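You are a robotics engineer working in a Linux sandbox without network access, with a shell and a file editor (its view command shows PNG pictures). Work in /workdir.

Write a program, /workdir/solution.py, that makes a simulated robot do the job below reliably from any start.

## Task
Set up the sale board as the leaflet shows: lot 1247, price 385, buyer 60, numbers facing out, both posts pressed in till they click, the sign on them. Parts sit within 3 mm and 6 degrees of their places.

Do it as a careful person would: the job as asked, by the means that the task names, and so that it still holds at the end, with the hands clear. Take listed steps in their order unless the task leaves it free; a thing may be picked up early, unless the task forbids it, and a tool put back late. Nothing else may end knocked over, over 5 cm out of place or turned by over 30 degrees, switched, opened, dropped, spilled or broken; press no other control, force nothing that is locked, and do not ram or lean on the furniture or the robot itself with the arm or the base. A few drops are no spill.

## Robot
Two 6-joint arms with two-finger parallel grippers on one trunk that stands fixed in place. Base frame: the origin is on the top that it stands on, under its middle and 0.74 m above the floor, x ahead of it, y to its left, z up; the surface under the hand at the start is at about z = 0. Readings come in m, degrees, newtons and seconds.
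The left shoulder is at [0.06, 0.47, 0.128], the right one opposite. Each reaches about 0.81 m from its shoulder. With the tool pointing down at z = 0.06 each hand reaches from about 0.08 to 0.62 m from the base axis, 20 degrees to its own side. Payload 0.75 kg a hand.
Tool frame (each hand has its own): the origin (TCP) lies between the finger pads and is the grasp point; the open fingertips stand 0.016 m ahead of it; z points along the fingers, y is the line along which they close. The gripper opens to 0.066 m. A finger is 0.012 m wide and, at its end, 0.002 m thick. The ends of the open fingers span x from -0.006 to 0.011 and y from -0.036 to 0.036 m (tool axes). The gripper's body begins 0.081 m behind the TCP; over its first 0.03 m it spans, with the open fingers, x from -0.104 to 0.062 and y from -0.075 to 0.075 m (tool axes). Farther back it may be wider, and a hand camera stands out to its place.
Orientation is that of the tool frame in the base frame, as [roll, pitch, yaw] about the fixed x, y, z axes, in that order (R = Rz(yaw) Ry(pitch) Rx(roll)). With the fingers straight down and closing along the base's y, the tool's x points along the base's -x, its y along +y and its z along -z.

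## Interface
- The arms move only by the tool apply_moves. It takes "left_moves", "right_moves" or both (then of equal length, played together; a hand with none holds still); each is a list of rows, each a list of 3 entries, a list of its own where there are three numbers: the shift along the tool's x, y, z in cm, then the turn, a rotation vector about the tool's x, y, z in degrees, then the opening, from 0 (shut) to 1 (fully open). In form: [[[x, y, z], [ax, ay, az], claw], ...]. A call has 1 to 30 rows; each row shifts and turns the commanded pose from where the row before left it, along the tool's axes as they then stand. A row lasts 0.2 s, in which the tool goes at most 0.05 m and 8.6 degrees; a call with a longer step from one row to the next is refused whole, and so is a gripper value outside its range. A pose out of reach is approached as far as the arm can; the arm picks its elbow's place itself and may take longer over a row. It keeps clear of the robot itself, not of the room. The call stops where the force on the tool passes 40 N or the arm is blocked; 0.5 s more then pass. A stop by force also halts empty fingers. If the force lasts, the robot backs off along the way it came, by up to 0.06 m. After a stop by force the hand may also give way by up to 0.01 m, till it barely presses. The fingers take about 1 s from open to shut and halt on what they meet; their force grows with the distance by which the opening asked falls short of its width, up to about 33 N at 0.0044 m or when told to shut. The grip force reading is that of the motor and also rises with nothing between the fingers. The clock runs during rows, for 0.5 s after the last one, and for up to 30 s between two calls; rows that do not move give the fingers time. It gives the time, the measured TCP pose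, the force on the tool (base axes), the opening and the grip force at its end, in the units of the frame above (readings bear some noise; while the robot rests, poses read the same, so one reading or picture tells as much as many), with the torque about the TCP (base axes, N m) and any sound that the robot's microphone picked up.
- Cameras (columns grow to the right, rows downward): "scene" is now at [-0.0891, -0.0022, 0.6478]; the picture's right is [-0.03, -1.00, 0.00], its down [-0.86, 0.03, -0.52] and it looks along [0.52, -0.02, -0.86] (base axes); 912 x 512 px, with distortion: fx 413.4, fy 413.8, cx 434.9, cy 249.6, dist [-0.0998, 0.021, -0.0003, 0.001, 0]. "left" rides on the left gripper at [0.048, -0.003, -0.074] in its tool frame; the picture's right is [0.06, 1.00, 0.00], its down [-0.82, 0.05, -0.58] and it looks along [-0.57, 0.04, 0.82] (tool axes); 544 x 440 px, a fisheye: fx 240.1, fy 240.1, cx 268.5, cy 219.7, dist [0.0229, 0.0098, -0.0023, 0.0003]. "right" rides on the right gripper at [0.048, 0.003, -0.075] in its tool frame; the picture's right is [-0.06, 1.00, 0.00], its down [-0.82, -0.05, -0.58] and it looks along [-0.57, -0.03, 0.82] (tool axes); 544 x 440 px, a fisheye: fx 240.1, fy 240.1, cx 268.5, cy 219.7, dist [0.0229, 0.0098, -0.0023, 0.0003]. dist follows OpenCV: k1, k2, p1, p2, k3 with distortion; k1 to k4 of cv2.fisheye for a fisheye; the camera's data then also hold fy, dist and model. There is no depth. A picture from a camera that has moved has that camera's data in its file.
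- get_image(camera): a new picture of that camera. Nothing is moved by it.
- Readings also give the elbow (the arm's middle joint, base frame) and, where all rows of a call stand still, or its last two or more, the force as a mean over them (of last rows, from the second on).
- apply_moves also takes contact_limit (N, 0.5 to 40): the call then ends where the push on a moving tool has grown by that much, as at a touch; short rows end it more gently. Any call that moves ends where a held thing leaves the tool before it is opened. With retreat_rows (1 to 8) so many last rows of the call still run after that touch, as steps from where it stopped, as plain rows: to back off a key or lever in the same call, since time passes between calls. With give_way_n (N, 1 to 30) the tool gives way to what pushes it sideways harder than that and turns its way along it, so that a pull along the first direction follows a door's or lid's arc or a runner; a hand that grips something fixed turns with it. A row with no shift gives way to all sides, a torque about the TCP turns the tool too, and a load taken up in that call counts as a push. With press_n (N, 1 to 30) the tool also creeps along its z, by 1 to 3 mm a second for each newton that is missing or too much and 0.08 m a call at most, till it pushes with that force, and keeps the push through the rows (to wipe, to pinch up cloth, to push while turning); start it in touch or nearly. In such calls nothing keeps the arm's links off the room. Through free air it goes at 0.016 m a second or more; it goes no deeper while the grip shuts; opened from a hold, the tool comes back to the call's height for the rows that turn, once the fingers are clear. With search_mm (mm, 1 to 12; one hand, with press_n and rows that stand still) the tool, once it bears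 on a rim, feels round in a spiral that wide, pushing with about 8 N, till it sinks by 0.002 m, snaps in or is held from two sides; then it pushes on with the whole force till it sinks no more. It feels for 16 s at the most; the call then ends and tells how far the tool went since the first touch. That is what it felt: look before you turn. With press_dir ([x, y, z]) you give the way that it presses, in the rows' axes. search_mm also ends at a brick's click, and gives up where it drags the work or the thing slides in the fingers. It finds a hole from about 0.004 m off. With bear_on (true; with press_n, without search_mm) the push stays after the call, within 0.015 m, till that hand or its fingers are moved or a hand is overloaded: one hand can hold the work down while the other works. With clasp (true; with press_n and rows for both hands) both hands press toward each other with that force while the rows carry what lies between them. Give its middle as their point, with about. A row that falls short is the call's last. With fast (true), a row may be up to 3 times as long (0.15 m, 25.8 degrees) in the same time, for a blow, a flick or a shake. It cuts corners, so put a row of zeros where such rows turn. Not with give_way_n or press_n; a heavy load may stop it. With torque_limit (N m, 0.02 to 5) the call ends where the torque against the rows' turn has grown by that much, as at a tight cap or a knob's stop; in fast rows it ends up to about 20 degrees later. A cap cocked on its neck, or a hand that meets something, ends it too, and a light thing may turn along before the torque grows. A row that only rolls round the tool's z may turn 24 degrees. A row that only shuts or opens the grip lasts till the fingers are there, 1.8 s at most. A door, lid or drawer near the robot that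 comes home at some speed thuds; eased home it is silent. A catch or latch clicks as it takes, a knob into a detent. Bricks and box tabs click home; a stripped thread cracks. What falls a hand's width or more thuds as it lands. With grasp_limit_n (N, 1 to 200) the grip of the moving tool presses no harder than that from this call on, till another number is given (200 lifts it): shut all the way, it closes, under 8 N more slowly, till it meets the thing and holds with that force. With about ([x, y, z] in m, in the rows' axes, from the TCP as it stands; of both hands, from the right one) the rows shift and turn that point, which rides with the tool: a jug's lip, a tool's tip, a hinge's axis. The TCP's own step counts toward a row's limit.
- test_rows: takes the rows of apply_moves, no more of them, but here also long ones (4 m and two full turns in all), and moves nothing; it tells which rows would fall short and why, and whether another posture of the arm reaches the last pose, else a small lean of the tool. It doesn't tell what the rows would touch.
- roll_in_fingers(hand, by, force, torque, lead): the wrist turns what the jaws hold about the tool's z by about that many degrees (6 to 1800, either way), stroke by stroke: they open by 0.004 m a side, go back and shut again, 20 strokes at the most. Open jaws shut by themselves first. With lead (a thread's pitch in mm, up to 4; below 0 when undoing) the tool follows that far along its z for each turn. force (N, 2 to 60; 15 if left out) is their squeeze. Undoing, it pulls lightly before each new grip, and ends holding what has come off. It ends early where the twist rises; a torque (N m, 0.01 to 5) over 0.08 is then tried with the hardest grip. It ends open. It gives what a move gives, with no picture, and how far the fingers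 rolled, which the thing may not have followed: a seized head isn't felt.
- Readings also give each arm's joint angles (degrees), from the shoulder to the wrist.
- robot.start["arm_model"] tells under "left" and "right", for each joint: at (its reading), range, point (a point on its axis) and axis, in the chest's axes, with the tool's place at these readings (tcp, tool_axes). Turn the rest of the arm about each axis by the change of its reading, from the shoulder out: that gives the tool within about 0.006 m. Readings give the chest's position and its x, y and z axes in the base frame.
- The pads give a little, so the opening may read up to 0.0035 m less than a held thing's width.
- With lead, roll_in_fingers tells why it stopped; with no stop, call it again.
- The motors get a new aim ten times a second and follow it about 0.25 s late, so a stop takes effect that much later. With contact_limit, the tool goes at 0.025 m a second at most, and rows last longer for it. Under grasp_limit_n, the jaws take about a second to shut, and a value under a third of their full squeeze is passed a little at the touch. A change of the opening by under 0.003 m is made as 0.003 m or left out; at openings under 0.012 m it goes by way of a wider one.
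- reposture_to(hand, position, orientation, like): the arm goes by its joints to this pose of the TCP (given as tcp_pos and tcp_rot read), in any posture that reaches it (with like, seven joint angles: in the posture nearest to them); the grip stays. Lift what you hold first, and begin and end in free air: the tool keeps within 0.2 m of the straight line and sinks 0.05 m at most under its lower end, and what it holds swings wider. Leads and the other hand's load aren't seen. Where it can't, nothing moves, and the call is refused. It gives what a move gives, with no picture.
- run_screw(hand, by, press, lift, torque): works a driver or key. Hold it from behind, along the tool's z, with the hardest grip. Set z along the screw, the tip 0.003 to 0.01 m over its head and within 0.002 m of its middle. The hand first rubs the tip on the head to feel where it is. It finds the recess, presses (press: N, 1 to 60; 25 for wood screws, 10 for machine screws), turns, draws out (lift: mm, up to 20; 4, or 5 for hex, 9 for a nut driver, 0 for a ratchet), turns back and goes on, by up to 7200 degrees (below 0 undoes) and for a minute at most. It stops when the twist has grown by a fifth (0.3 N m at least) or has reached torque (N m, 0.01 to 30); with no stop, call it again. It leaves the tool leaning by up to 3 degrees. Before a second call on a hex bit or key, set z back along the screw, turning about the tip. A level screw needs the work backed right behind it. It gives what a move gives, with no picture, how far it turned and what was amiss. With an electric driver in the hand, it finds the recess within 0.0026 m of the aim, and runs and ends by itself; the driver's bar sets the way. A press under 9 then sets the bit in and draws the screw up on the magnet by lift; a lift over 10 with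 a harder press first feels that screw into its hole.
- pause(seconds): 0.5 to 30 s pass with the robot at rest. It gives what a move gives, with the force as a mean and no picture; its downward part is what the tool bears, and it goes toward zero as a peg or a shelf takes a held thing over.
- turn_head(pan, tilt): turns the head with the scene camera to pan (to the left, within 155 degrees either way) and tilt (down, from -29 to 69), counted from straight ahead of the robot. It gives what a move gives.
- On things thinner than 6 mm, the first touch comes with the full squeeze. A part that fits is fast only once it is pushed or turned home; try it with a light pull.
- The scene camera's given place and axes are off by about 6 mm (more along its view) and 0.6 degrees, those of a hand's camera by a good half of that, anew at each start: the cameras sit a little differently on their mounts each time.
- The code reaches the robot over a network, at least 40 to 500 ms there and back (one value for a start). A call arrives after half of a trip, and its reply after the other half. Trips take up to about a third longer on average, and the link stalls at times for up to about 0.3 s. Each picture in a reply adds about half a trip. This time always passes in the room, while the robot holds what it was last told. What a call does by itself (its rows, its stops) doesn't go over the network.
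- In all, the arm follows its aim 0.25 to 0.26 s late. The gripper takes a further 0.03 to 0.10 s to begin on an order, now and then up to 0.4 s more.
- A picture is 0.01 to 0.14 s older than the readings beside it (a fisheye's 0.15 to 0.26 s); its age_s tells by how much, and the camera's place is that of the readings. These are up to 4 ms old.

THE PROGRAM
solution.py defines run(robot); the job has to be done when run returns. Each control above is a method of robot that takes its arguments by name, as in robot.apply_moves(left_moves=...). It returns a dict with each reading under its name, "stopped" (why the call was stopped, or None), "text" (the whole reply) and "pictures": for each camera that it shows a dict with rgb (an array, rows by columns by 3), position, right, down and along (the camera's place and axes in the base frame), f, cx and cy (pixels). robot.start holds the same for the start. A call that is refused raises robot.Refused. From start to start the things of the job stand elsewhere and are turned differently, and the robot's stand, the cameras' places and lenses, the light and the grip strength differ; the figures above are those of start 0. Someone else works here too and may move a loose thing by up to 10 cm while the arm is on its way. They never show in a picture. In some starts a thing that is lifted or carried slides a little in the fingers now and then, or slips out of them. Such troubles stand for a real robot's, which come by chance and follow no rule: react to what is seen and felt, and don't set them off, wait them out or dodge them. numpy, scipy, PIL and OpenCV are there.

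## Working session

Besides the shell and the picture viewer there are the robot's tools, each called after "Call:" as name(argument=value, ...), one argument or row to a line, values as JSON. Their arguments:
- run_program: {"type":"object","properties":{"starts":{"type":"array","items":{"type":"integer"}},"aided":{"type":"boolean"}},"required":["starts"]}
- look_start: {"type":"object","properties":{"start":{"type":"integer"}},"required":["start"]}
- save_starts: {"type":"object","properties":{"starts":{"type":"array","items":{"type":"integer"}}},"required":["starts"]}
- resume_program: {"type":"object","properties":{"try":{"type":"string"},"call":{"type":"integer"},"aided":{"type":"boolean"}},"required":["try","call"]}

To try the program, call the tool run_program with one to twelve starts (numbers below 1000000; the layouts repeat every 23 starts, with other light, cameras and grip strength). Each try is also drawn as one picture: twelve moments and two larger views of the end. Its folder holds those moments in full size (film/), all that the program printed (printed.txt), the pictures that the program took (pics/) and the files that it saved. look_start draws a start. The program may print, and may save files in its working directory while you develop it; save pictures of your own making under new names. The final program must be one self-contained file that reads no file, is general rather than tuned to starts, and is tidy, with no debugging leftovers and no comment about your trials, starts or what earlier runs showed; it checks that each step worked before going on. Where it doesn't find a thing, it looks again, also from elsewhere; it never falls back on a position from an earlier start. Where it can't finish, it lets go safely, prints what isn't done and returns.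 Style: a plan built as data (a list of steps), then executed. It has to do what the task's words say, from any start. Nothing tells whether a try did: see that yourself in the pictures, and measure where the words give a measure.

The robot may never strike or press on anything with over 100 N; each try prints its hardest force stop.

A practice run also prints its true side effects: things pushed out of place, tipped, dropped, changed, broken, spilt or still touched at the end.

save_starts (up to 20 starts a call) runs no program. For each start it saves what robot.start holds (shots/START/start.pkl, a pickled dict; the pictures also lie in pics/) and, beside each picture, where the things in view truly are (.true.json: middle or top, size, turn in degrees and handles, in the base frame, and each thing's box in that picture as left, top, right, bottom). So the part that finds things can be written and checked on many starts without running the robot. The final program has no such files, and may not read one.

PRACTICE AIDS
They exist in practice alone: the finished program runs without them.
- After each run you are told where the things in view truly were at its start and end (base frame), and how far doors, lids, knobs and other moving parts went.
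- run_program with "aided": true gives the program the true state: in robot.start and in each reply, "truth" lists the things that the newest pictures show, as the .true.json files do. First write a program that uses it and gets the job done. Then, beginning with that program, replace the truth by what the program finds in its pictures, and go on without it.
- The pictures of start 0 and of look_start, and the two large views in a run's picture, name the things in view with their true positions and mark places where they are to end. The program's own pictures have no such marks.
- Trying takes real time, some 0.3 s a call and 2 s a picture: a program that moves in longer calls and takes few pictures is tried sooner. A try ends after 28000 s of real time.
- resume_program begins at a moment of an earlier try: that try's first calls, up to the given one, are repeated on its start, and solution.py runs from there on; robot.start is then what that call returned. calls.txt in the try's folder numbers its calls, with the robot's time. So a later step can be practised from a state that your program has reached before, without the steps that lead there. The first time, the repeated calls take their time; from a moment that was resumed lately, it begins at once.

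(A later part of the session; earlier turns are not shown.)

```bash
cd /workdir; cat src/40_belief.py src/60_paths.py
```

```text
# ---------------------------------------------------------------- what is where

SHAPES = dict(board=BOARD, leaflet=LEAFLET, sign=SIGN, holder=HOLDER, post=POST, **BLOCKS)
STOCK = dict(board=1, leaflet=1, sign=1, holder=1, post=2, **{paint: len(DIGITS[paint]) for paint in DIGITS})
LIGHT = ('sign', 'post', *DIGITS)
# The seats that a thing offers to each kind of thing.
SEATS = dict(holder=dict(post=[shift(x * MM, 0, 4 * MM) for x in (-28, 28)]),
             board=dict(post=[shift(x * MM, y * MM, (z - POST_DEPTH) * MM) for x, y, z in HOLES],
                        sign=[shift(0, HOLES[0][1] * MM, (HOLES[0][2] - POST_DEPTH + POST_SHOULDER) * MM)],
                        **{paint: [shift(x * MM, y * MM, (z - POCKET_DEPTH) * MM) for x, y, z in row]
                           for paint, row in POCKETS.items()}))


def spread(x, y, z, about_x, about_y, about_z):
    return np.array([x * MM, y * MM, z * MM, about_x * DEG, about_y * DEG, about_z * DEG])


def on_table(millimetres, degrees):
    return spread(millimetres, millimetres, .2, .15, .15, degrees)


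def seated(shape):
    return spread(.5, .5, .5, 1.2, min(.018 / shape.high[0], 1.2), .03 / shape.high[0])


SCENE_ERROR, MOUNT_ERROR = spread(5, 5, 9, .6, .6, .6), spread(2.5, 2.5, 5, .4, .4, .4)
JOINT_ERROR = np.array([.8, .8, .8, 2.5, 2.5, 2.5]) * DEG
SAG_ERROR = np.array([.01, .15, .2, 1.2, 1.2, .01]) * DEG
SLACK = np.array([.08, .08, .1, .22, .22, .22]) * DEG


def weight_moments(hand, q):
    """The moments (N m) of the arm's own weight about its joints."""
    _, shoulder, elbow, roll, pitch, _, _ = links(hand, q)
    masses = [(.8, shoulder @ pose(.7 * ELBOW)), (.8, elbow @ shift(z=.15)), (.9, pitch @ shift(z=.09))]
    moments = np.zeros(q.shape)
    for joint, frame, axis, first in ((1, shoulder, 1, 0), (2, elbow, 1, 1), (3, roll, 2, 2), (4, pitch, 1, 2)):
        lever = sum(mass * (at - frame)[..., :3, 3] for mass, at in masses[first:])
        moments[..., joint] = (np.cross(lever, -9.8 * UP) * frame[..., :3, axis]).sum(-1)
    return moments


def tool_reading(reply, hand):
    return pose(reply[hand + '_tcp_pos'], Rotation.from_euler('xyz', reply[hand + '_tcp_rot'], True).as_matrix())


def convincing(kind, fit, more=0):
    """Whether a fit is good enough; very plain edges make up for an odd colour, unless more is asked."""
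    if fit is None:
        return False
    least_edges, least_fill = dict(leaflet=(.45, .5), post=(.5, .45), sign=(.55, .25)).get(kind, (.55, .5))
    painted = fit.fill > (least_fill / 3 if fit.edges > .8 and not more else least_fill)
    return painted and fit.edges > least_edges + more and fit.u @ fit.u < 40


def find_on_mat(view, kind, rests, known):
    """The best fit of a thing to pixels that no known body explains: its pose laid flat, and as fitted."""
    shape, solids, fits = SHAPES[kind], Solids(known), []
    size = norm(shape.high - shape.low)
    for rest in rests:
        for T in likely_poses(view, shape, rest, known):
            root = carry(inv(T) @ pose(apply(T, shape.middle)[0])) * spread(
                2 + 15 * size, 2 + 15 * size, 3, .7, .7, 2 + .5 / size)
            fit = fit_shape(view, shape, T, known, root, tries=1)
            if convincing(kind, fit, .1) and fit.count >= 18 and solids.distance(
                    apply(fit.pose, shape.centres)).min() > 3 * MM:
                fits.append((fit.edges + .3 * fit.fill, fit, rest))
    if not fits:
        return None
    _, fit, rest = max(fits, key=lambda entry: entry[0])
    flat = fit.pose @ inv(rest)
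    return shift(*flat[:2, 3]) @ turn(2, np.arctan2(flat[1, 0], flat[0, 0])) @ rest, fit.pose


class Thing:
    """A thing, posed relative to its parent: the table (None), a hand or another thing.
    It is upset once it may lie anyhow, and snug while it is sure to sit in a seat of its parent."""

    def __init__(self, kind, row):
        self.kind, self.shape, self.row = kind, SHAPES[kind], row
        self.name = kind + ' block' * (kind in DIGITS)
        self.parent, self.relative, self.prints, self.stops = None, np.eye(4), {}, []
        self.found = self.upset = self.snug = False

    @property
    def known(self):
        return self.found and (not isinstance(self.parent, Thing) or self.parent.known)

    def odds(self):
        """The log odds of each of a block's digits (columns) in each of its turnovers (rows)."""
        odds = np.zeros((len(TURNOVERS), len(DIGITS[self.kind]))) - [[0], [0], [3], [3]]
        for (turnover, _), (_, read) in self.prints.items():
            odds[turnover] += read
        return odds


class Belief:
    """A Kalman filter. Its state has rows of six: the scene camera's error; for each arm the errors of its
    camera's mount, of its joints' zeros, of their sag and of their slack; then each thing's error."""

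    ARM_ROWS = dict(left=1, right=5)

    def __init__(self, start):
        kinds = [kind for kind, count in STOCK.items() for _ in range(count)]
        self.stock = [Thing(kind, 9 + n) for n, kind in enumerate(kinds)]
        self.board, self.leaflet, _, holder, *posts = self.stock[:6]
        self.balances, self.mat, self.looks = {}, None, dict.fromkeys(HANDS, 0)
        self.angles, self.openings, self.mounts, self.snags = {}, {}, {}, []
        errors = np.concatenate([SCENE_ERROR] + 2 * [MOUNT_ERROR, JOINT_ERROR, SAG_ERROR, SLACK])
        self.x, self.P = np.zeros((9 + len(kinds), 6)), np.diag(np.pad(errors, (0, 6 * len(kinds))) ** 2)
        self.read(start)
        for hand in HANDS:
            self.mounts[hand] = inv(tool_reading(start, hand)) @ View(hand, start['pictures'][hand], self.balances).told
        for post, seat in zip(posts, SEATS['holder']['post']):
            self.set(post, holder, seat, spread(.7, .7, .5, 1, 1, .1))
            post.snug = True

    @property
    def things(self):
        return [thing for thing in self.stock if thing.known]

    @property
    def held(self):
        return next((thing for thing in self.things if thing.parent in HANDS), None)

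    def read(self, reply):
        """Takes in the arms' readings; the slack of an arm that has moved is known less well."""
        for hand in HANDS:
            angles = inverse(hand, tool_reading(reply, hand))
            kept = np.exp(-norm(angles - self.angles.get(hand, angles)) / .6)
            row = self.ARM_ROWS[hand] + 3
            span = slice(6 * row, 6 * row + 6)
            self.x[row] *= kept
            self.P[span] *= kept
            self.P[:, span] *= kept
            self.P[span, span] += (1 - kept ** 2) * np.diag(SLACK ** 2)
            self.angles[hand], self.openings[hand] = angles, reply[hand + '_gripper_width']

    def joint_error(self, hand, q, x=None):
        x, row = self.x if x is None else x, self.ARM_ROWS[hand]
        return x[..., row + 1, :] + x[..., row + 2, :] * weight_moments(hand, q) + x[..., row + 3, :]

    def joints(self, hand, x=None):
        return self.angles[hand] + self.joint_error(hand, self.angles[hand], x)

    def where(self, what, x=None):
        """The true pose of a thing, of a hand's tool or of the table (None)."""
        x = self.x if x is None else x
        if what is None:
            return np.eye(4)
        if what in HANDS:
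            return forward(what, self.joints(what, x))
        return self.where(what.parent, x) @ what.relative @ twist(x[..., what.row, :])

    def eye(self, view, x):
        if view.camera in HANDS:
            return self.where(view.camera, x) @ self.mounts[view.camera] @ twist(x[..., self.ARM_ROWS[view.camera], :])
        return view.told @ twist(x[..., 0, :])

    def all(self, kind):
        return [thing for thing in self.things if thing.kind == kind]

    def bodies(self, without=()):
        """Every thing and the robot, without the given things and arms."""
        bodies = [(thing.shape, self.where(thing)) for thing in self.things if thing not in without]
        for hand in set(HANDS) - set(without):
            bodies += arm_bodies(hand, self.joints(hand), self.openings[hand])
        return bodies + [(BODY, np.eye(4))]

    def linearise(self, function):
        """A pose that depends on the state, its derivative and a square root of its covariance."""
        T = function(self.x)
        H = untwist(inv(T) @ function(self.x + 1e-6 * np.eye(self.x.size).reshape(-1, *self.x.shape))).T / 1e-6
        return T, H, np.linalg.cholesky(H @ self.P @ H.T + np.diag(spread(.05, .05, .05, .02, .02, .02) ** 2))

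    def absorb(self, H, root, u, information):
        gain = np.linalg.solve(root, H @ self.P).T
        self.x += (gain @ u).reshape(-1, 6)
        self.P -= gain @ (np.eye(6) - np.linalg.inv(np.eye(6) + information)) @ gain.T
        for thing in self.stock:
            thing.relative = thing.relative @ twist(self.x[thing.row])
        self.x[9:] = 0

    def loosen(self, thing, amount, frame=None):
        """Adds doubt to a thing's pose, along and about the axes of a frame (else the base's, at its middle)."""
        T, span = self.where(thing), slice(6 * thing.row, 6 * thing.row + 6)
        root = carry(inv(T) @ (pose(apply(T, thing.shape.middle)[0]) if frame is None else frame)) * amount
        self.P[span, span] += root @ root.T

    def set(self, thing, parent, relative, amount):
        """Gives a thing a pose that owes nothing to what was known of it."""
        span = slice(6 * thing.row, 6 * thing.row + 6)
        thing.parent, thing.relative, thing.found = parent, relative, True
        self.P[span] = self.P[:, span] = 0
        self.loosen(thing, amount)

    def hand_over(self, thing, parent):
        """Gives a thing another parent and keeps what is known of its pose."""
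        thing.relative, H, _ = self.linearise(lambda x: inv(self.where(parent, x)) @ self.where(thing, x))
        thing.parent, thing.snug, F = parent, False, np.eye(self.x.size)
        F[6 * thing.row:6 * thing.row + 6] = H
        self.P = F @ self.P @ F.T

    def insist(self, function, amount):
        """Takes in that a pose which depends on the state is the identity, within an amount."""
        T, H, root = self.linearise(function)
        A = root / amount[:, None]
        self.absorb(H, root, np.linalg.solve(np.eye(6) + A.T @ A, A.T @ (untwist(inv(T)) / amount)), A.T @ A)

    def fit(self, view, shape, where, others, guess=None):
        """Fits a shape whose pose depends on the state; gives the fit and what it takes to absorb it."""
        view.eye = self.eye(view, self.x)
        T, H, root = self.linearise(lambda x: inv(self.eye(view, x)) @ where(x))
        return fit_shape(view, shape, view.eye @ T, others, root, guess), H, root

    def sight(self, view, thing, guess=None):
        """Like fit, for a thing. The fit is None if the thing is hidden, or a post seen end on, which mirrors."""
        fit, H, root = self.fit(view, thing.shape, lambda x: self.where(thing, x), self.bodies([thing]), guess)
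        thing.fit = fit  #dev
        sight_line = unit(apply(inv(self.where(thing)), view.eye[:3, 3])[0] - thing.shape.middle)
        end_on = thing.kind == 'post' and abs(sight_line[2]) > np.cos(13 * DEG)
        return fit if fit and fit.count >= 14 and not end_on else None, H, root

    def track(self, view, thing, guess=None, more=0):
        """Whether a thing shows at its place; if so, the state is corrected by it."""
        fit, H, root = self.sight(view, thing, guess)
        if convincing(thing.kind, fit, more):
            self.absorb(H, root, fit.u, fit.information)
        return convincing(thing.kind, fit, more)

    def upsets(self, thing):
        """The ever larger ways in which a thing may have left its pose, each as the arguments of loosen."""
        if thing.parent in HANDS:
            return [(spread(.7, .7, 8, .3, .3, .3),), (spread(6, .5, 9, 1, 15, 1), self.where(thing.parent) @ pose(PAD))]
        if thing.parent:
            return [(spread(2, 2, 4, 3, 3, 3),), (spread(4, 4, 8, 9, 9, 5),)]
        return [(on_table(7, .6 / norm(thing.shape.high)),)]

    def follow(self, view, thing):
        """Like track, but the thing may have slid or been nudged. One that has plainly left its place is lost."""
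        fit, H, root = self.sight(view, thing)
        if fit is None:
            return False
        usual = chosen = self.P
        for size, upset in enumerate(self.upsets(thing)):
            if thing.snug or convincing(thing.kind, fit) and (fit.edges > .8 or fit.count < 40):
                break
            self.P = usual.copy()
            self.loosen(thing, *upset)
            wider = self.sight(view, thing)
            note('miss', view.camera, thing.kind, thing.row, upset[0][4] / DEG, [f and (f.count, round(f.edges, 2), round(f.fill, 2), round(f.u @ f.u)) for f in (fit, wider[0])]) if not convincing(thing.kind, fit) or merit(wider[0]) > merit(fit) + .1 else 0  #dev
            if convincing(thing.kind, wider[0]) and merit(wider[0]) > merit(fit) + .1 * (size + convincing(thing.kind, fit)):
                (fit, H, root), chosen = wider, self.P
        self.P = chosen
        thing.fit = fit  #dev
        if convincing(thing.kind, fit):
            self.absorb(H, root, fit.u, fit.information)
            return True
        gone = fit.fill < .25 and fit.count > 20 or fit.count > 50 and thing.parent is None
        if gone and fit.edges < .45 and thing.parent not in HANDS and thing is not self.leaflet:
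            self.lose(thing)
        return False

    def lose(self, thing):
        note('lost', thing.kind, thing.row)  #dev
        thing.parent, thing.prints, thing.stops, thing.upset = None, {}, [], thing.kind in LIGHT
        thing.found = thing.snug = False

    def discover(self, view, thing):
        """Seeks a missing thing on the mat; one that was upset also lying down, and in the vacant seats."""
        view.eye = self.eye(view, self.x)
        rests = resting_poses(thing.shape)[::2] if thing.upset else [np.eye(4)]
        if found := find_on_mat(view, thing.kind, rests, self.bodies()):
            self.set(thing, None, found[0], on_table(25, 15))
            self.track(view, thing, found[1])
            note('found', view.camera, thing.kind, thing.row, found[0][:3, 3], found[0][2, :3], round(thing.fit.edges, 2), round(thing.fit.fill, 2)) if thing.fit else 0  #dev
            return True
        for parent in self.things if thing.upset else ():
            for seat in SEATS.get(parent.kind, {}).get(thing.kind, ()):
                if not any(other.parent is parent and norm((other.relative - seat)[:3, 3]) < .01 for other in self.things):
                    self.set(thing, parent, seat, spread(1.5, 1.5, 4, 3, 6, 2))
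                    if self.track(view, thing, more=.2):
                        return True
                    thing.parent, thing.found = None, False
        return False

    def observe(self, view):
        """Follows the known things, seeks the missing ones and reads the blocks; gives the things seen."""
        if view.camera in HANDS:
            self.angles[view.camera] = inverse(view.camera, view.told @ inv(self.mounts[view.camera]))
            self.looks[view.camera] += 1
            if self.looks[view.camera] <= 2:
                self.learn_fingers(view)
        followed = [thing for thing in self.stock if thing is not self.leaflet or view.camera == 'scene']
        seen, absent = [thing for thing in followed if thing.known and self.follow(view, thing)], set()
        for thing in self.stock:
            if thing.found or thing.kind in absent:
                continue
            if self.discover(view, thing):
                seen.append(thing)
            else:
                absent.add(thing.kind)
        for thing in seen:
            if thing.kind in DIGITS and not thing.snug:
                self.read_block(view, thing)
        return seen

    def read_block(self, view, block):
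        """Reads a block's faces where this picture shows them more finely than those before."""
        view.eye, T, others = self.eye(view, self.x), self.where(block), Solids(self.bodies([block]))
        for key in np.ndindex(len(TURNOVERS), len(PRINTS)):
            detail, read = read_print(view, block.kind, T @ TURNOVERS[key[0]], *PRINTS[key[1]], others)
            if detail > .95 * block.prints.get(key, (0, 0))[0]:
                block.prints[key] = detail, read

    def identify(self, paint, digit):
        """The block that bears a digit, its turnover, the log odds of this and the block next most likely."""
        blocks, column = self.all(paint), DIGITS[paint].index(digit)
        odds, cases = [block.odds() for block in blocks], {}
        for columns in itertools.permutations(range(len(DIGITS[paint])), len(blocks)):
            total = sum(table[:, k].max() for table, k in zip(odds, columns))
            found = {(None, 0): total}
            if column in columns:
                n = columns.index(column)
                found = {(blocks[n], k): total + v - odds[n][:, column].max() for k, v in enumerate(odds[n][:, column])}
            cases.update({case: max(value, cases.get(case, -np.inf)) for case, value in found.items()})
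        ranked = sorted(cases, key=cases.get, reverse=True) + [(None, 0)]
        return *ranked[0], cases[ranked[0]] - cases[ranked[1]], ranked[1][0]

    def learn_fingers(self, view):
        """Corrects the camera's mount by the outlines of its hand's fingertips."""
        hand = view.camera
        for side in (-1, 1):
            slide = shift(y=side * self.openings[hand] / 2)
            rest = Shape([(corners, 'robot') for corners in FINGERS[side].corners[1:]])
            others = self.bodies([hand]) + [(rest, self.where(hand) @ slide)]
            fit, H, root = self.fit(view, FINGERTIPS[side], lambda x: self.where(hand, x) @ slide, others)
            if fit and fit.edges > .6:
                self.absorb(H, root, fit.u, fit.information / 2)

    def learn_mat(self, view):
        """The mat's rectangle, from the green pixels that hang together with its middle."""
        green = cv2.morphologyEx(view.hues[MAT].astype(np.uint8), cv2.MORPH_OPEN, np.ones((5, 5), np.uint8))
        _, labels, stats, _ = cv2.connectedComponentsWithStats(green)
        large = stats[:, cv2.CC_STAT_AREA] > .1 * stats[1:, cv2.CC_STAT_AREA].max()
        spots = view.on_level(view.rays(np.argwhere(large[labels] & (labels > 0))[::5, ::-1]), 0)
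        (x0, y0, _), (x1, y1, _) = np.percentile(spots, (.1, 99.9), 0) / MM
        self.mat = view.mat = box(x0, x1, y0, y1, 0, 0)[::2]
# ---------------------------------------------------------------- paths

DOWN = turn(1, np.pi)
PARKED = {hand: inverse(hand, pose(SHOULDER[hand] + (.19, 0, .18)) @ DOWN) for hand in HANDS}
ARM_POINTS = [(1, np.array([.2 * UP, .3 * UP, ELBOW])), (2, np.outer(np.linspace(.05, .3, 6), UP))]
ARM_RADIUS, TRAVEL_ROOM = 52 * MM, 20 * MM
EFFORT = np.array([.45, .45, .35, .2, .25, .12])


class Room:
    """All that one arm has to keep clear of, but for the given things; what the hand holds goes with it."""

    def __init__(self, belief, hand, without=(), extra=()):
        held = [thing for thing in belief.things if thing.parent == hand]
        (_, right, _), (far, left, _) = belief.mat.min(0) / MM, belief.mat.max(0) / MM
        bounds = [box(-500, 1000, -1000, 1000, -100, 0), box(far, far + 200, -900, 900, 0, 900),
                  box(-400, far, right - 200, right, 0, 900), box(200, far, left + 80, left + 300, 0, 280),
                  rod(119, 0, 88, 60, 470), rod(119, 0, 88, 60, -470)]
        walls = Shape([(corners, 'robot') for corners in bounds])
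        self.hand, self.snags = hand, [tool for who, tool in belief.snags if who == hand]
        self.solids = Solids(belief.bodies([hand, *held, *without]) + [(walls, np.eye(4)), *extra])
        self.load = np.vstack([np.zeros((0, 3))] + [apply(thing.relative, thing.shape.outline) for thing in held])

    def clearance(self, q, opening, loaded=True):
        """The least room that the arm has at each of the joint angles q."""
        frames, load = links(self.hand, np.atleast_2d(q)), self.load[:len(self.load) * loaded]
        points = np.vstack([GRIPPER, load])
        points = points + np.multiply.outer(opening / 2, np.outer(np.pad(GRIPPER_SIDE, (0, len(load))), (0, 1, 0)))
        arm = np.concatenate([apply(frames[k], along) for k, along in ARM_POINTS], 1)
        room = self.solids.distance(apply(frames[-1], points), .04) - np.pad(GRIPPER_ROOM, (0, len(load)))
        folded = apply(inv(frames[1]) @ frames[-1], points[..., ::4, :])
        own = norm(folded - np.clip(folded, 0, .3 * UP)).min(1)
        return np.minimum(room.min(1), np.minimum(own, self.solids.distance(arm, .08).min(1)) - ARM_RADIUS)

    def route(self, start, goal, opening):
        """The shortest of the roomiest ways over raised and drawn-in postures, as joint angles, or None."""
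        ends = np.array([start, goal])
        at_ends, known = self.clearance(ends, opening), {}
        postures = [[end] + self.ways_out(end) for end in ends]

        def shortfall(a, b):
            key = a.tobytes() + b.tobytes()
            if key not in known:
                q = np.linspace(a, b, 3 + int(norm((b - a) * EFFORT) / .012))
                gone = np.maximum(norm((q[:, None] - ends) * EFFORT) - .03, 0)
                needed = np.minimum((at_ends + .15 * gone).min(1), TRAVEL_ROOM)
                known[key] = ((needed - self.clearance(q, opening)) / np.maximum(needed, 5 * MM)).max()
            return known[key]

        ways = [[start, a, b, goal] for a in postures[0] for b in postures[1]]
        ways += [[start, a, c, d, b, goal] for a in postures[0][1:4] for b in postures[1][1:4]
                 for c in postures[0][-3:] for d in postures[1][-3:]]
        ways = [[q for q, after in zip(way, way[1:] + [None]) if q is not after] for way in ways]
        ways.sort(key=lambda way: norm(np.diff(way, axis=0) * EFFORT).sum() + .02 * len(way))
        for allowed, way in itertools.product((.15, .35, .6), ways):
            if all(shortfall(a, b) < allowed for a, b in zip(way, way[1:])):
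                return self.paced(way, opening)
        return None

    def paced(self, way, opening):
        """A way cut into steps that are the shorter, the less room there is."""
        steps = [way[0]]
        for corner in way[1:]:
            while steps[-1] is not corner:
                left = norm((corner - steps[-1]) * EFFORT)
                ahead = steps[-1] + np.outer([0, min(.03 / (left + 1e-9), 1)], corner - steps[-1])
                room = self.clearance(ahead, opening).min()
                stride = np.interp(room, (.008, .018, .027), (.012, .025, .055))
                steps.append(corner if left < stride else steps[-1] + (corner - steps[-1]) * stride / left)
        return steps[1:]

    def ways_out(self, q):
        T = forward(self.hand, q)
        moved = [shift(z=.03) @ T, T @ shift(z=-.04), shift(z=.07) @ T, shift(z=.12) @ T, shift(z=.19) @ T]
        ways = [inverse(self.hand, T) for T in moved] + [q - np.array([0, lean, 0, 0, 0, 0]) * DEG for lean in (14, 30)]
        ways += [np.r_[q[0], np.array(posture) * DEG, q[5]] for posture in ((-12, 85, 0, 100), (-38, 112, 0, 100))]
        return list(np.clip(ways, np.minimum(JOINT_LOW[self.hand], q), np.maximum(JOINT_HIGH[self.hand], q)))


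def stations(belief, hands, spots, normals, close, lowest=.12):
    """Hands and joint angles, the best first, from which a camera sees spots that face along the normals.
    A spot counts by its normal's length, in full when it is seen as large as from straight ahead at `close`."""
    ranked = []
    for hand in hands:
        near = spots[RANDOM.integers(len(spots), size=12000)] * (1, 1, 0)
        places = near + RANDOM.uniform((-1, -1, 0), (1, 1, 1), near.shape) * (close, close, .33 - lowest) + lowest * UP
        leans = twist(RANDOM.normal(size=(len(near), 6)) * (0, 0, 0, .4, .4, 0))
        q = inverse(hand, pose(places) @ leans @ turn(2, RANDOM.uniform(-np.pi, np.pi, len(near))) @ DOWN)
        q = q[(leeway(hand, q) > 5 * DEG) & (abs(q[:, 3]) < 60 * DEG)]
        eyes = forward(hand, q) @ belief.mounts[hand]
        seen, toward = unit(apply(inv(eyes), spots)), eyes[:, None, :3, 3] - spots
        merits = np.clip((unit(toward) * normals).sum(-1) * close / norm(toward), 0, norm(normals))
        merits *= (seen[..., 1] < -.17) & (seen[..., 2] > .68)
        merits /= 1 + .3 * norm((q - belief.joints(hand)) * EFFORT)[:, None]
        room, order = Room(belief, hand), np.argsort(-merits.sum(1))[:150]
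        for k in order[room.clearance(q[order], FULL_OPENING) > 24 * MM][:40] if len(q) else ():
            unhidden = room.solids.cast(eyes[k, :3, 3], -unit(toward[k]))[0] > norm(toward[k]) - 3 * MM
            ranked.append((merits[k] @ unhidden, hand, q[k]))
    return [(hand, q) for merit, hand, q in sorted(ranked, key=lambda entry: -entry[0]) if merit > 0]
```

```bash
cd /workdir; cat src/65_planner.py src/70_arms.py
```

```text
# ---------------------------------------------------------------- planning

BACK, LIFT = shift(z=-.047), shift(z=.038)
TAKING_ROOM, LEAVING_ROOM = 12 * MM, 9 * MM

# A grip is the tool's pose in a thing's frame, first with open jaws and then shut, for they turn a skew thing square.
Grip = namedtuple('Grip', 'open shut span width cost')
# A leg begins a way over some stops on the table to one of the goals; to press a post there are no stops at all.
Leg = namedtuple('Leg', 'hand grip stops goal cost')
Drag = namedtuple('Drag', 'hand grip path blockers cost')


def grips_on(shape, anchors, jaws, tilts):
    """The grips that leave the palm clear, of all anchors (pose, cost), jaws and tilts about their closing line.
    Jaws are: their yaw when open and when shut (degrees), the thing's width for each (mm), and a cost."""
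    solid, grips = Solids([(shape, np.eye(4))]), []
    for (anchor, extra), (yaw, square, span, width, cost), half, tilt in itertools.product(anchors, jaws, (0, 180), tilts):
        tools = anchor @ turn(2, (np.array([yaw, square]) + half) * DEG) @ turn(1, tilt * DEG) @ DOWN @ pose(-PAD)
        if solid.distance(apply(tools[1], GRIPPER[GRIPPER_SIDE == 0])).min() > 8 * MM:
            grips.append(Grip(*tools, span * MM, width * MM, cost + extra))
    return grips


def round_jaws(width):
    return [(yaw, yaw, width, width, 0) for yaw in range(0, 180, 15)]


FLAT_JAWS = [(0, 0, 18, 18, 0)]
BLOCK_JAWS = FLAT_JAWS + [(90, 90, 40, 40, 1), (66, 66, 44, 42, 3), (114, 114, 44, 42, 3)] + [
    (side * yaw, 0, span, 18, cost) for yaw, span, cost in ((15, 26, 2), (30, 33, 4)) for side in (-1, 1)]
BLOCK_GRIPS = grips_on(BLOCKS['white'], [(T @ shift(z=.035), 0) for T in TURNOVERS[::2]], BLOCK_JAWS,
                       range(-70, 71, 10))
GRIPS = dict(sign=grips_on(SIGN, [(shift(x * MM, 0, .026), (x / 40) ** 2) for x in range(-60, 61, 20)], FLAT_JAWS,
                           range(-50, 51, 10)),
             post=grips_on(POST, [(shift(z=.043), 0)], round_jaws(14), range(-50, 1, 10))
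             + grips_on(POST, [(shift(z=.043), 0)], round_jaws(14)[::6], [*range(-130, -59, 10), *range(60, 131, 10)]),
             pin=grips_on(POST, [(shift(z=.083), 0)], round_jaws(8), range(-50, 51, 10)),
             board=grips_on(BOARD, [(shift(-.095, y * MM, (height + 19) * MM), 0) for _, _, _, height, y, _ in STEPS],
                            [(0, 0, 12, 12, 0)], range(-50, 51, 10)),
             **dict.fromkeys(DIGITS, BLOCK_GRIPS))


def stances(tools):
    """The tool at a grip, backed away from it and lifted from it."""
    return np.array([tools, tools @ BACK, LIFT @ tools])


def awkwardness(hand, tools, allowance=0.):
    """The cost of gripping at tool poses, by their lean and by the joints' leeway; infinite out of reach."""
    lean = np.arccos(np.clip(-tools[..., 2, 2], -1, 1))
    costs = (lean / (30 * DEG)) ** 2 + (tools[..., 2, 1] / .12) ** 2
    worthwhile = (costs < 9) & (norm(tools[..., :3, 3] - HAND_LENGTH * tools[..., :3, 2] - SHOULDER[hand]) < .61)
    spare = np.full(costs.shape, -np.inf)
    spare[worthwhile] = leeway(hand, inverse(hand, stances(tools[worthwhile]))).min(0)
    return np.where(spare > -allowance, costs + np.clip(1 - spare / (5 * DEG), 0, 2) ** 2, np.inf)


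def crowding(room, tools, openings):
    """The cost of what stands close to the hand at tool poses, and of mishaps there; infinite where it would touch."""
    q = inverse(room.hand, stances(tools))
    spare = room.clearance(q.reshape(-1, 6), np.tile(openings, 3), loaded=False).reshape(3, -1).min(0)
    mishaps = sum(np.exp(-(((tools - snag) / (.7, .7, .7, .04)) ** 2).sum((1, 2))) for snag in room.snags)
    return np.where(spare > .5 * MM, np.clip((8 * MM - spare) / (4 * MM), 0, 9) ** 2 + 3 * mishaps, np.inf)


def table_sites(belief, thing, rests, count, keep_clear):
    """Free places on the mat for a thing: those planned for it before, and new ones, most where both hands reach."""
    count *= len(BLOCK_GRIPS) // len(GRIPS[thing.kind])
    x, y = RANDOM.uniform(.07, .56, 12 * count), RANDOM.normal(0, RANDOM.choice([.06, .2], 12 * count))
    sites = pose(np.c_[x, y, 0 * x]) @ turn(2, RANDOM.uniform(-np.pi, np.pi, len(x))) @ RANDOM.choice(rests, len(x))
    sites, solids = np.array([*thing.stops, *sites]), Solids(belief.bodies([thing, *HANDS]) + list(keep_clear))
    for points in (thing.shape.centres, np.vstack(thing.shape.corners), thing.shape.outline[::3]):
        points = apply(sites, points)
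        on_mat = ((points > belief.mat.min(0) + .03) & (points < belief.mat.max(0) - .03))[..., :2].all((1, 2))
        sites = sites[on_mat & (solids.distance(points).min(1) > .018)] if len(sites) else sites
    return sites[:count]


class Transfer:
    """The ways to take a thing to one of its goal poses, or aside if it has none, with stops at spare sites.

    Its tables run over site, hand and grip. Site 0 is where the thing is; the last grip is the one it is held by.
    """

    def __init__(self, belief, thing, goals, spares):
        self.held = thing.parent in HANDS and (HANDS.index(thing.parent), len(GRIPS[thing.kind]))
        width = belief.openings[thing.parent] if self.held else 0
        self.grips = GRIPS[thing.kind] + [Grip(inv(thing.relative), inv(thing.relative), width, width, 0)]
        opened, shut, self.spans, _, extras = (np.array(column) for column in zip(*self.grips))
        self.sites, self.goals = np.array([belief.where(thing), *goals, *spares]), len(goals)
        self.tools = self.sites[:, None] @ opened
        self.rooms = [Room(belief, hand, [thing, other], arm_bodies(other, PARKED[other], FULL_OPENING))
                      for hand, other in (HANDS, HANDS[::-1])]
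        allowances = np.zeros(self.tools.shape[:2])
        allowances[1 + len(goals):], allowances[:, -1] = -1.5 * DEG, DEG
        self.costs = np.stack([awkwardness(hand, self.tools, allowances) + extras for hand in HANDS], 1)
        self.costs += norm(self.sites[:, :2, 3] - self.sites[0, :2, 3])[:, None, None]
        self.unchecked = np.isfinite(self.costs)
        self.becomes = np.array([abs(opened[:-1] - T).sum((1, 2)).argmin() for T in shut[:-1]] + [len(shut) - 1])
        self.barred = np.tile(np.where(self.becomes == np.arange(len(shut)), 0, np.inf), (len(self.sites), 1, 1))
        self.barred[0] = np.inf
        if thing.parent is belief.board:
            self.costs[0] += self.barred[-1]
        self.ends = np.arange(len(self.sites)) <= (len(goals) or np.inf)
        self.relay_cost = 3.5 if thing.kind in DIGITS else 7

    def cheapest(self):
        """The cost and the links (site, hand, grip) of the best way, as far as the tables know."""
        onward = np.where(self.ends, 0, np.inf)
        for _ in range(3):
            puts = self.costs + self.barred + onward[:, None, None]
            takes = self.costs + puts.min(0)[:, self.becomes]
            takes[..., -1] = np.inf
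            onward = np.where(self.ends, 0, takes.min((1, 2)) + self.relay_cost)
        hand, grip = self.held or divmod(takes[0].argmin(), len(self.grips))
        cost, links = puts[:, hand, grip].min() if self.held else takes[0, hand, grip], [(0, hand, grip)]
        while np.isfinite(cost):
            site = puts[:, hand, self.becomes[grip]].argmin()
            links.append((site, hand, self.becomes[grip]))
            if self.ends[site]:
                break
            hand, grip = divmod(takes[site].argmin(), len(self.grips))
            links.append((site, hand, grip))
        return cost, links

    def first_leg(self):
        """Checks the best way for room, with the next best grips at its sites, till one stands."""
        for _ in range(200):
            cost, links = self.cheapest()
            doubtful = [link for link in links[bool(self.held):] if self.unchecked[link]]
            if not np.isfinite(cost):
                break
            if not doubtful:
                (_, hand, grip), last = links[0], links[-1][0]
                stops = [self.sites[site] for site, _, _ in links[1::2] if site > self.goals]
                note('plan', round(cost, 1), [(int(s), HANDS[h][0], int(g), round(float(self.costs[s, h, g]), 1)) for s, h, g in links])  #dev
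                return Leg(HANDS[hand], self.grips[grip], stops, last - 1, cost)
            for site, hand, grip in doubtful:
                waiting = np.flatnonzero(self.unchecked[site, hand])
                batch = np.union1d([grip], waiting[np.argsort(self.costs[site, hand, waiting])[:8]])
                batch = batch[self.unchecked[site, hand, batch]]
                if len(batch):
                    openings = self.spans[batch] + (LEAVING_ROOM if site else TAKING_ROOM)
                    self.costs[site, hand, batch] += crowding(self.rooms[hand], self.tools[site, batch], openings)
                    self.unchecked[site, hand, batch] = False
        return None


def plan_leg(belief, thing, goals, rests, keep_clear=()):
    """The first leg of a transfer; more and more spare sites are tried while the best way is awkward."""
    best = None
    for count, good_enough in ((5, 5), (200, 14), (900, 0)):
        transfer = Transfer(belief, thing, goals, table_sites(belief, thing, rests, count, keep_clear))
        leg = transfer.first_leg()
        if leg and (best is None or leg.cost < best.cost):
            best = leg
        if best and best.cost < good_enough or goals and np.isinf(transfer.costs[1:1 + len(goals)]).all():
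            break
    return best


def plan_press(belief, post):
    """The best grip on the pin of a post that stands in its hole, or None."""
    tools, legs = belief.where(post) @ np.array([grip.open for grip in GRIPS['pin']]), []
    for hand in HANDS:
        costs = awkwardness(hand, tools)
        best = np.argsort(costs)[:min(np.isfinite(costs).sum(), 40)]
        if len(best):
            costs[best] += crowding(Room(belief, hand, [post]), tools[best], np.full(len(best), 8 * MM + TAKING_ROOM))
            legs += [Leg(hand, GRIPS['pin'][k], None, None, costs[k]) for k in best if np.isfinite(costs[k])]
    return min(legs, key=lambda leg: leg.cost, default=None)


def remoteness(boards, spots, hands):
    """How far spots on the board lie outside the easy reach of those hands, for each of the board's poses."""
    spots = apply(boards, spots)
    reach = np.min([norm(spots + .285 * UP - SHOULDER[hand]) for hand in hands], 0)
    return ((np.maximum(reach - .58, 0) ** 2 + np.maximum(.19 - spots[..., 0], 0) ** 2) / .03 ** 2).sum(-1)


def plan_drags(belief, spots, movable):
    """Pulls on the board's labels that bring spots on it within reach: the first of them for either hand, and for
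    each hand. The board trails the hand as on a pivot. Blockers are the movable things that must go first."""
    board = belief.board
    start, centre, gyration = belief.where(board), np.array([0, .026, 0]), .15
    loose = [thing for thing in belief.things if thing is not board and thing.parent is None]
    outlines = [apply(belief.where(thing), thing.shape.outline) for thing in loose] + [np.vstack(BODY.corners)]
    tolls = np.array([4 if thing in movable else np.inf for thing in loose] + [np.inf])
    opened, efforts, pulls = np.array([grip.open for grip in GRIPS['board']]), {}, []
    pivots = apply(opened, PAD)[:, 0] * (1, 1, 0)
    for hand in HANDS:
        efforts[hand] = awkwardness(hand, start @ opened)
        reached = np.isfinite(efforts[hand])
        if reached.any():
            efforts[hand][reached] += crowding(Room(belief, hand), start @ opened[reached], np.full(reached.sum(), .026))

    def gaps(T):
        return np.array([norm(np.maximum(abs(apply(inv(T), points)) - BOARD.high, 0)[:, :2]).min() for points in outlines])

    first_gaps = gaps(start)
    for pivot, heading in itertools.product(np.unique(pivots.round(4), axis=0), np.arange(0, 360, 10) * DEG):
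        path, step, blocked = [start], np.array([np.cos(heading), np.sin(heading), 0]) * .01, np.zeros(len(tolls), bool)
        worst = np.array([efforts[hand] for hand in HANDS]) + np.where(norm(pivots - pivot) < MM, 0, np.inf)
        for _ in range(24):
            lever = path[-1][:3, :3] @ (pivot - centre)
            swing = np.cross(lever, step)[2] / (gyration ** 2 + lever @ lever)
            path = path + [pose(step) @ path[-1] @ pose(pivot) @ turn(2, swing) @ pose(-pivot)]
            blocked = blocked | (gaps(path[-1]) < np.minimum(.012 + .0008 * len(path), first_gaps - MM))
            worst = np.maximum(worst, [awkwardness(hand, path[-1] @ opened) for hand in HANDS])
            cost = tolls[blocked].sum() + .15 * len(path) + worst.min()
            if np.isinf(cost):
                break
            hand, grip = divmod(worst.argmin(), len(opened))
            blockers = [thing for thing, there in zip(loose, blocked) if there]
            pulls.append(Drag(HANDS[hand], GRIPS['board'][grip], path, blockers, cost))
    ends, drags = np.array([start] + [pull.path[-1] for pull in pulls]), {}
    for hands in (HANDS, HANDS[:1], HANDS[1:]) if pulls else ():
        remote = remoteness(ends, spots, HANDS) + 5 * remoteness(ends, spots[:1], hands)
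        best = (remote[1:] + [pull.cost for pull in pulls]).argmin()
        if remote[1 + best] < remote[0] - 2:
            drags[best] = pulls[best]
    return list(drags.values())
# ---------------------------------------------------------------- moving

STIFFNESS = np.array([60, 255, 225, 90, 150, 10])
FAST, BRISK, SLOW = .045, .015, .006


class Arms:
    """Moves the hands through true poses, making up for the joints' errors and for their friction."""

    def __init__(self, robot, belief):
        self.robot, self.belief, self.reply = robot, belief, robot.start
        self.orders = {hand: None for hand in HANDS}
        self.claws = {hand: 1. for hand in HANDS}
        self.trims = {hand: np.zeros((2, 6)) for hand in HANDS}
        self.rising = {hand: np.zeros(6, bool) for hand in HANDS}
        self.unsure, self.startled, self.sounds, self.grasp = set(HANDS), set(), '', 0.

    def take_in(self, reply):
        self.reply, self.sounds = reply, self.sounds + str(reply.get('heard', ''))
        self.belief.read(reply)
        held = self.belief.held
        if held and (self.belief.openings[held.parent] < self.grasp - 3.5 * MM or 'left the tool' in str(reply['stopped'])):
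            self.startled.add(held.parent)
            self.belief.lose(held)
            raise Trouble(f'the {held.name} has slipped from the fingers')

    def lag(self, hand, q, rising):
        """By how much each joint comes to rest beyond its order, after it has risen or fallen."""
        weight = weight_moments(hand, q)[1]
        usual = np.where(rising, [-.12, .04 * weight, 0, -.22, -.22, -.22], [.12, .24 * weight, .7, .22, .22, .22])
        return usual * DEG + self.trims[hand][rising.astype(int), np.arange(6)]

    def settle(self, hand):
        """In free air: makes the order known again after a call that changed it."""
        if hand in self.unsure:
            q = self.belief.angles[hand]
            T = forward(hand, q - self.lag(hand, q, np.ones(6, bool)) / 2 - self.lag(hand, q, np.zeros(6, bool)) / 2)
            self.orders[hand] = T
            with contextlib.suppress(self.robot.Refused):
                reply = self.robot.reposture_to(
                    hand=hand, position=T[:3, 3].tolist(), like=self.reply[hand + '_joint angles'],
                    orientation=Rotation.from_matrix(T[:3, :3]).as_euler('xyz', True).tolist())
                self.unsure.discard(hand)
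                self.take_in(reply)

    def rows(self, hand, orders):
        rows, T = [], self.orders[hand]
        for target in orders:
            step = untwist(inv(T) @ target)
            step = np.r_[np.round(step[:3] * 100, 2), np.round(step[3:] / DEG, 1)] + 0.
            T = T @ twist(step * np.repeat([.01, DEG], 3))
            rows.append(([step[:3].tolist(), step[3:].tolist(), self.claws[hand]], T))
        return rows

    def send(self, hand, orders, **options):
        """Plays the orders; gives the last reply. A stop or a pose out of reach ends them early."""
        rows = self.rows(hand, orders)
        for first in range(0, len(rows), 30):
            moves, reached = zip(*rows[first:first + 30])
            reply = self.robot.apply_moves(**{hand + '_moves': list(moves)}, **options)
            cut_short = reply['stopped'] or 'press_n' in options or any('out of reach' in key for key in reply)
            self.orders[hand] = tool_reading(reply, hand) if cut_short else reached[-1]
            if cut_short:
                self.unsure.add(hand)
            self.take_in(reply)
            if cut_short:
                break
        return self.reply

    def orders_for(self, hand, way, stride, push=np.zeros(3)):
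        """The orders that lead through true joint angles. Where a joint turns back, its play is taken up first;
        where it goes on by a little, it keeps the lag that it has."""
        here, order, rising = self.belief.angles[hand], inverse(hand, self.orders[hand]), self.rising[hand].copy()
        play = np.sort([self.lag(hand, here, np.full(6, up)) for up in (False, True)], 0) + [[-.5 * DEG], [.5 * DEG]]
        orders, lag = [], np.clip(here - order, *play)
        surplus = lag - self.lag(hand, here, rising)
        for q in way:
            there = q - self.belief.joint_error(hand, q - self.belief.joint_error(hand, q))
            moving = abs(there - here) > .04 * DEG
            surplus *= np.where(moving & ((there > here) != rising), 0, np.exp(-abs(there - here) / (2 * DEG)))
            rising = np.where(moving, there > here, rising)
            taken_up = np.where(moving, self.lag(hand, here, rising) + surplus, lag)
            stops = [here - lag - .8 * (taken_up - lag)] if abs(taken_up - lag).max() > .5 * DEG else []
            lag = np.where(moving, self.lag(hand, there, rising) + surplus, lag)
            strain = jacobian(hand, q)[:3].T @ push / STIFFNESS
            for stop, longest in zip(stops + [there - lag + strain], [FAST] * len(stops) + [stride]):
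                probe = forward(hand, np.linspace(order, stop, 9))
                steps = untwist(inv(probe[:-1]) @ probe[1:]) * 8
                count = np.ceil(max(norm(steps[:, :3]).max() / longest, norm(steps[:, 3:]).max() / (8 * DEG), 1))
                orders += list(forward(hand, np.linspace(order, stop, int(count) + 1)[1:]))
                order = stop
            here = there
        return orders, rising

    def follow(self, hand, way, stride, free=True, push=np.zeros(3), **options):
        """Goes through true joint angles and rests. In free air it learns how the joints lag."""
        orders, rising = self.orders_for(hand, way, stride, push)
        before = self.belief.angles[hand]
        reply = self.send(hand, orders + orders[-1:], **options)
        q, self.rising[hand] = self.belief.angles[hand], rising
        gap = norm((forward(hand, way[-1]) - self.belief.where(hand))[:3, 3])
        note('gap', round(gap / MM, 1), stride) if free and gap > .008 else 0  #dev
        if free and (reply['stopped'] or gap > .015 + stride / 3):
            self.startled.add(hand)
            raise Trouble(f'the {hand} hand was held up on its way')
        if free and hand not in self.unsure and stride < FAST:
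            miss = q - inverse(hand, self.orders[hand]) - self.lag(hand, q, rising)
            moved = np.where(rising, q - before, before - q) > .3 * DEG
            self.trims[hand][rising.astype(int), np.arange(6)] += .25 * moved * np.clip(miss, -DEG, DEG)
        return reply

    def line(self, hand, T, stride=SLOW, **options):
        """Takes the tool straight to a true pose."""
        start = self.belief.where(hand)
        step = untwist(inv(start) @ T)
        shares = np.linspace(0, 1, 2 + int(norm(step[:3]) / max(stride, .012)))[1:]
        return self.follow(hand, inverse(hand, start @ twist(np.outer(shares, step))), stride, **options)

    def miss(self, hand, T):
        """How far the fingertips, or what they hold, are from where a tool pose has them; height counts less."""
        held = self.belief.held
        points = apply(held.relative, np.vstack(held.shape.corners)) if held else FINGER_PIECES[0]
        return norm(apply(T - self.belief.where(hand), points) * (1, 1, .3)).max()

    def reach(self, hand, T, tolerance):
        """Like line, with a few nudges after it if the tool rests too far off."""
        for _ in range(4):
            self.line(hand, T, BRISK)
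            if self.miss(hand, T) < tolerance:
                break

    def open_to(self, hand, opening):
        self.claws[hand] = round(min(opening / FULL_OPENING, 1.), 3)
        return self.send(hand, [self.orders[hand]])

    def feel_in(self, hand):
        """With a held thing bearing on a rim: feels round for the hole."""
        down = -self.belief.where(hand)[2, :3]
        self.send(hand, 2 * [self.orders[hand]], press_n=7, search_mm=4, press_dir=down.round(3).tolist())

    def travel(self, hand, q, opening=None, short=0.):
        """Takes a free way to true joint angles, or till that far short of them.
        An empty hand opens or shuts to `opening` on the way."""
        self.settle(hand)
        widest = max(self.belief.openings[hand], opening or 0)
        way = Room(self.belief, hand).route(self.belief.joints(hand), q, widest)
        if way is None:
            raise Trouble(f'there is no free way for the {hand} hand')
        if opening is not None:
            self.claws[hand] = round(min(opening / FULL_OPENING, 1.), 3)
        tools = forward(hand, np.array(way))
        gaps = norm(tools[:, :3, 3] - tools[-1, :3, 3])
        if (gaps >= short).any():
            self.follow(hand, way[:1 + np.flatnonzero(gaps >= short)[-1]], FAST)

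    def park(self, hand):
        if norm((self.belief.joints(hand) - PARKED[hand]) * EFFORT) > .02:
            self.travel(hand, PARKED[hand])

    def draw_in(self, hand):
        """Parks a hand before anything is known of the table: first up and in, then round."""
        self.settle(hand)
        q = self.belief.joints(hand)
        upright = np.array([0, -5, 80, 0, 105, 0]) * DEG
        self.follow(hand, [np.r_[q[0], upright[1:]], upright, PARKED[hand]], FAST)
```

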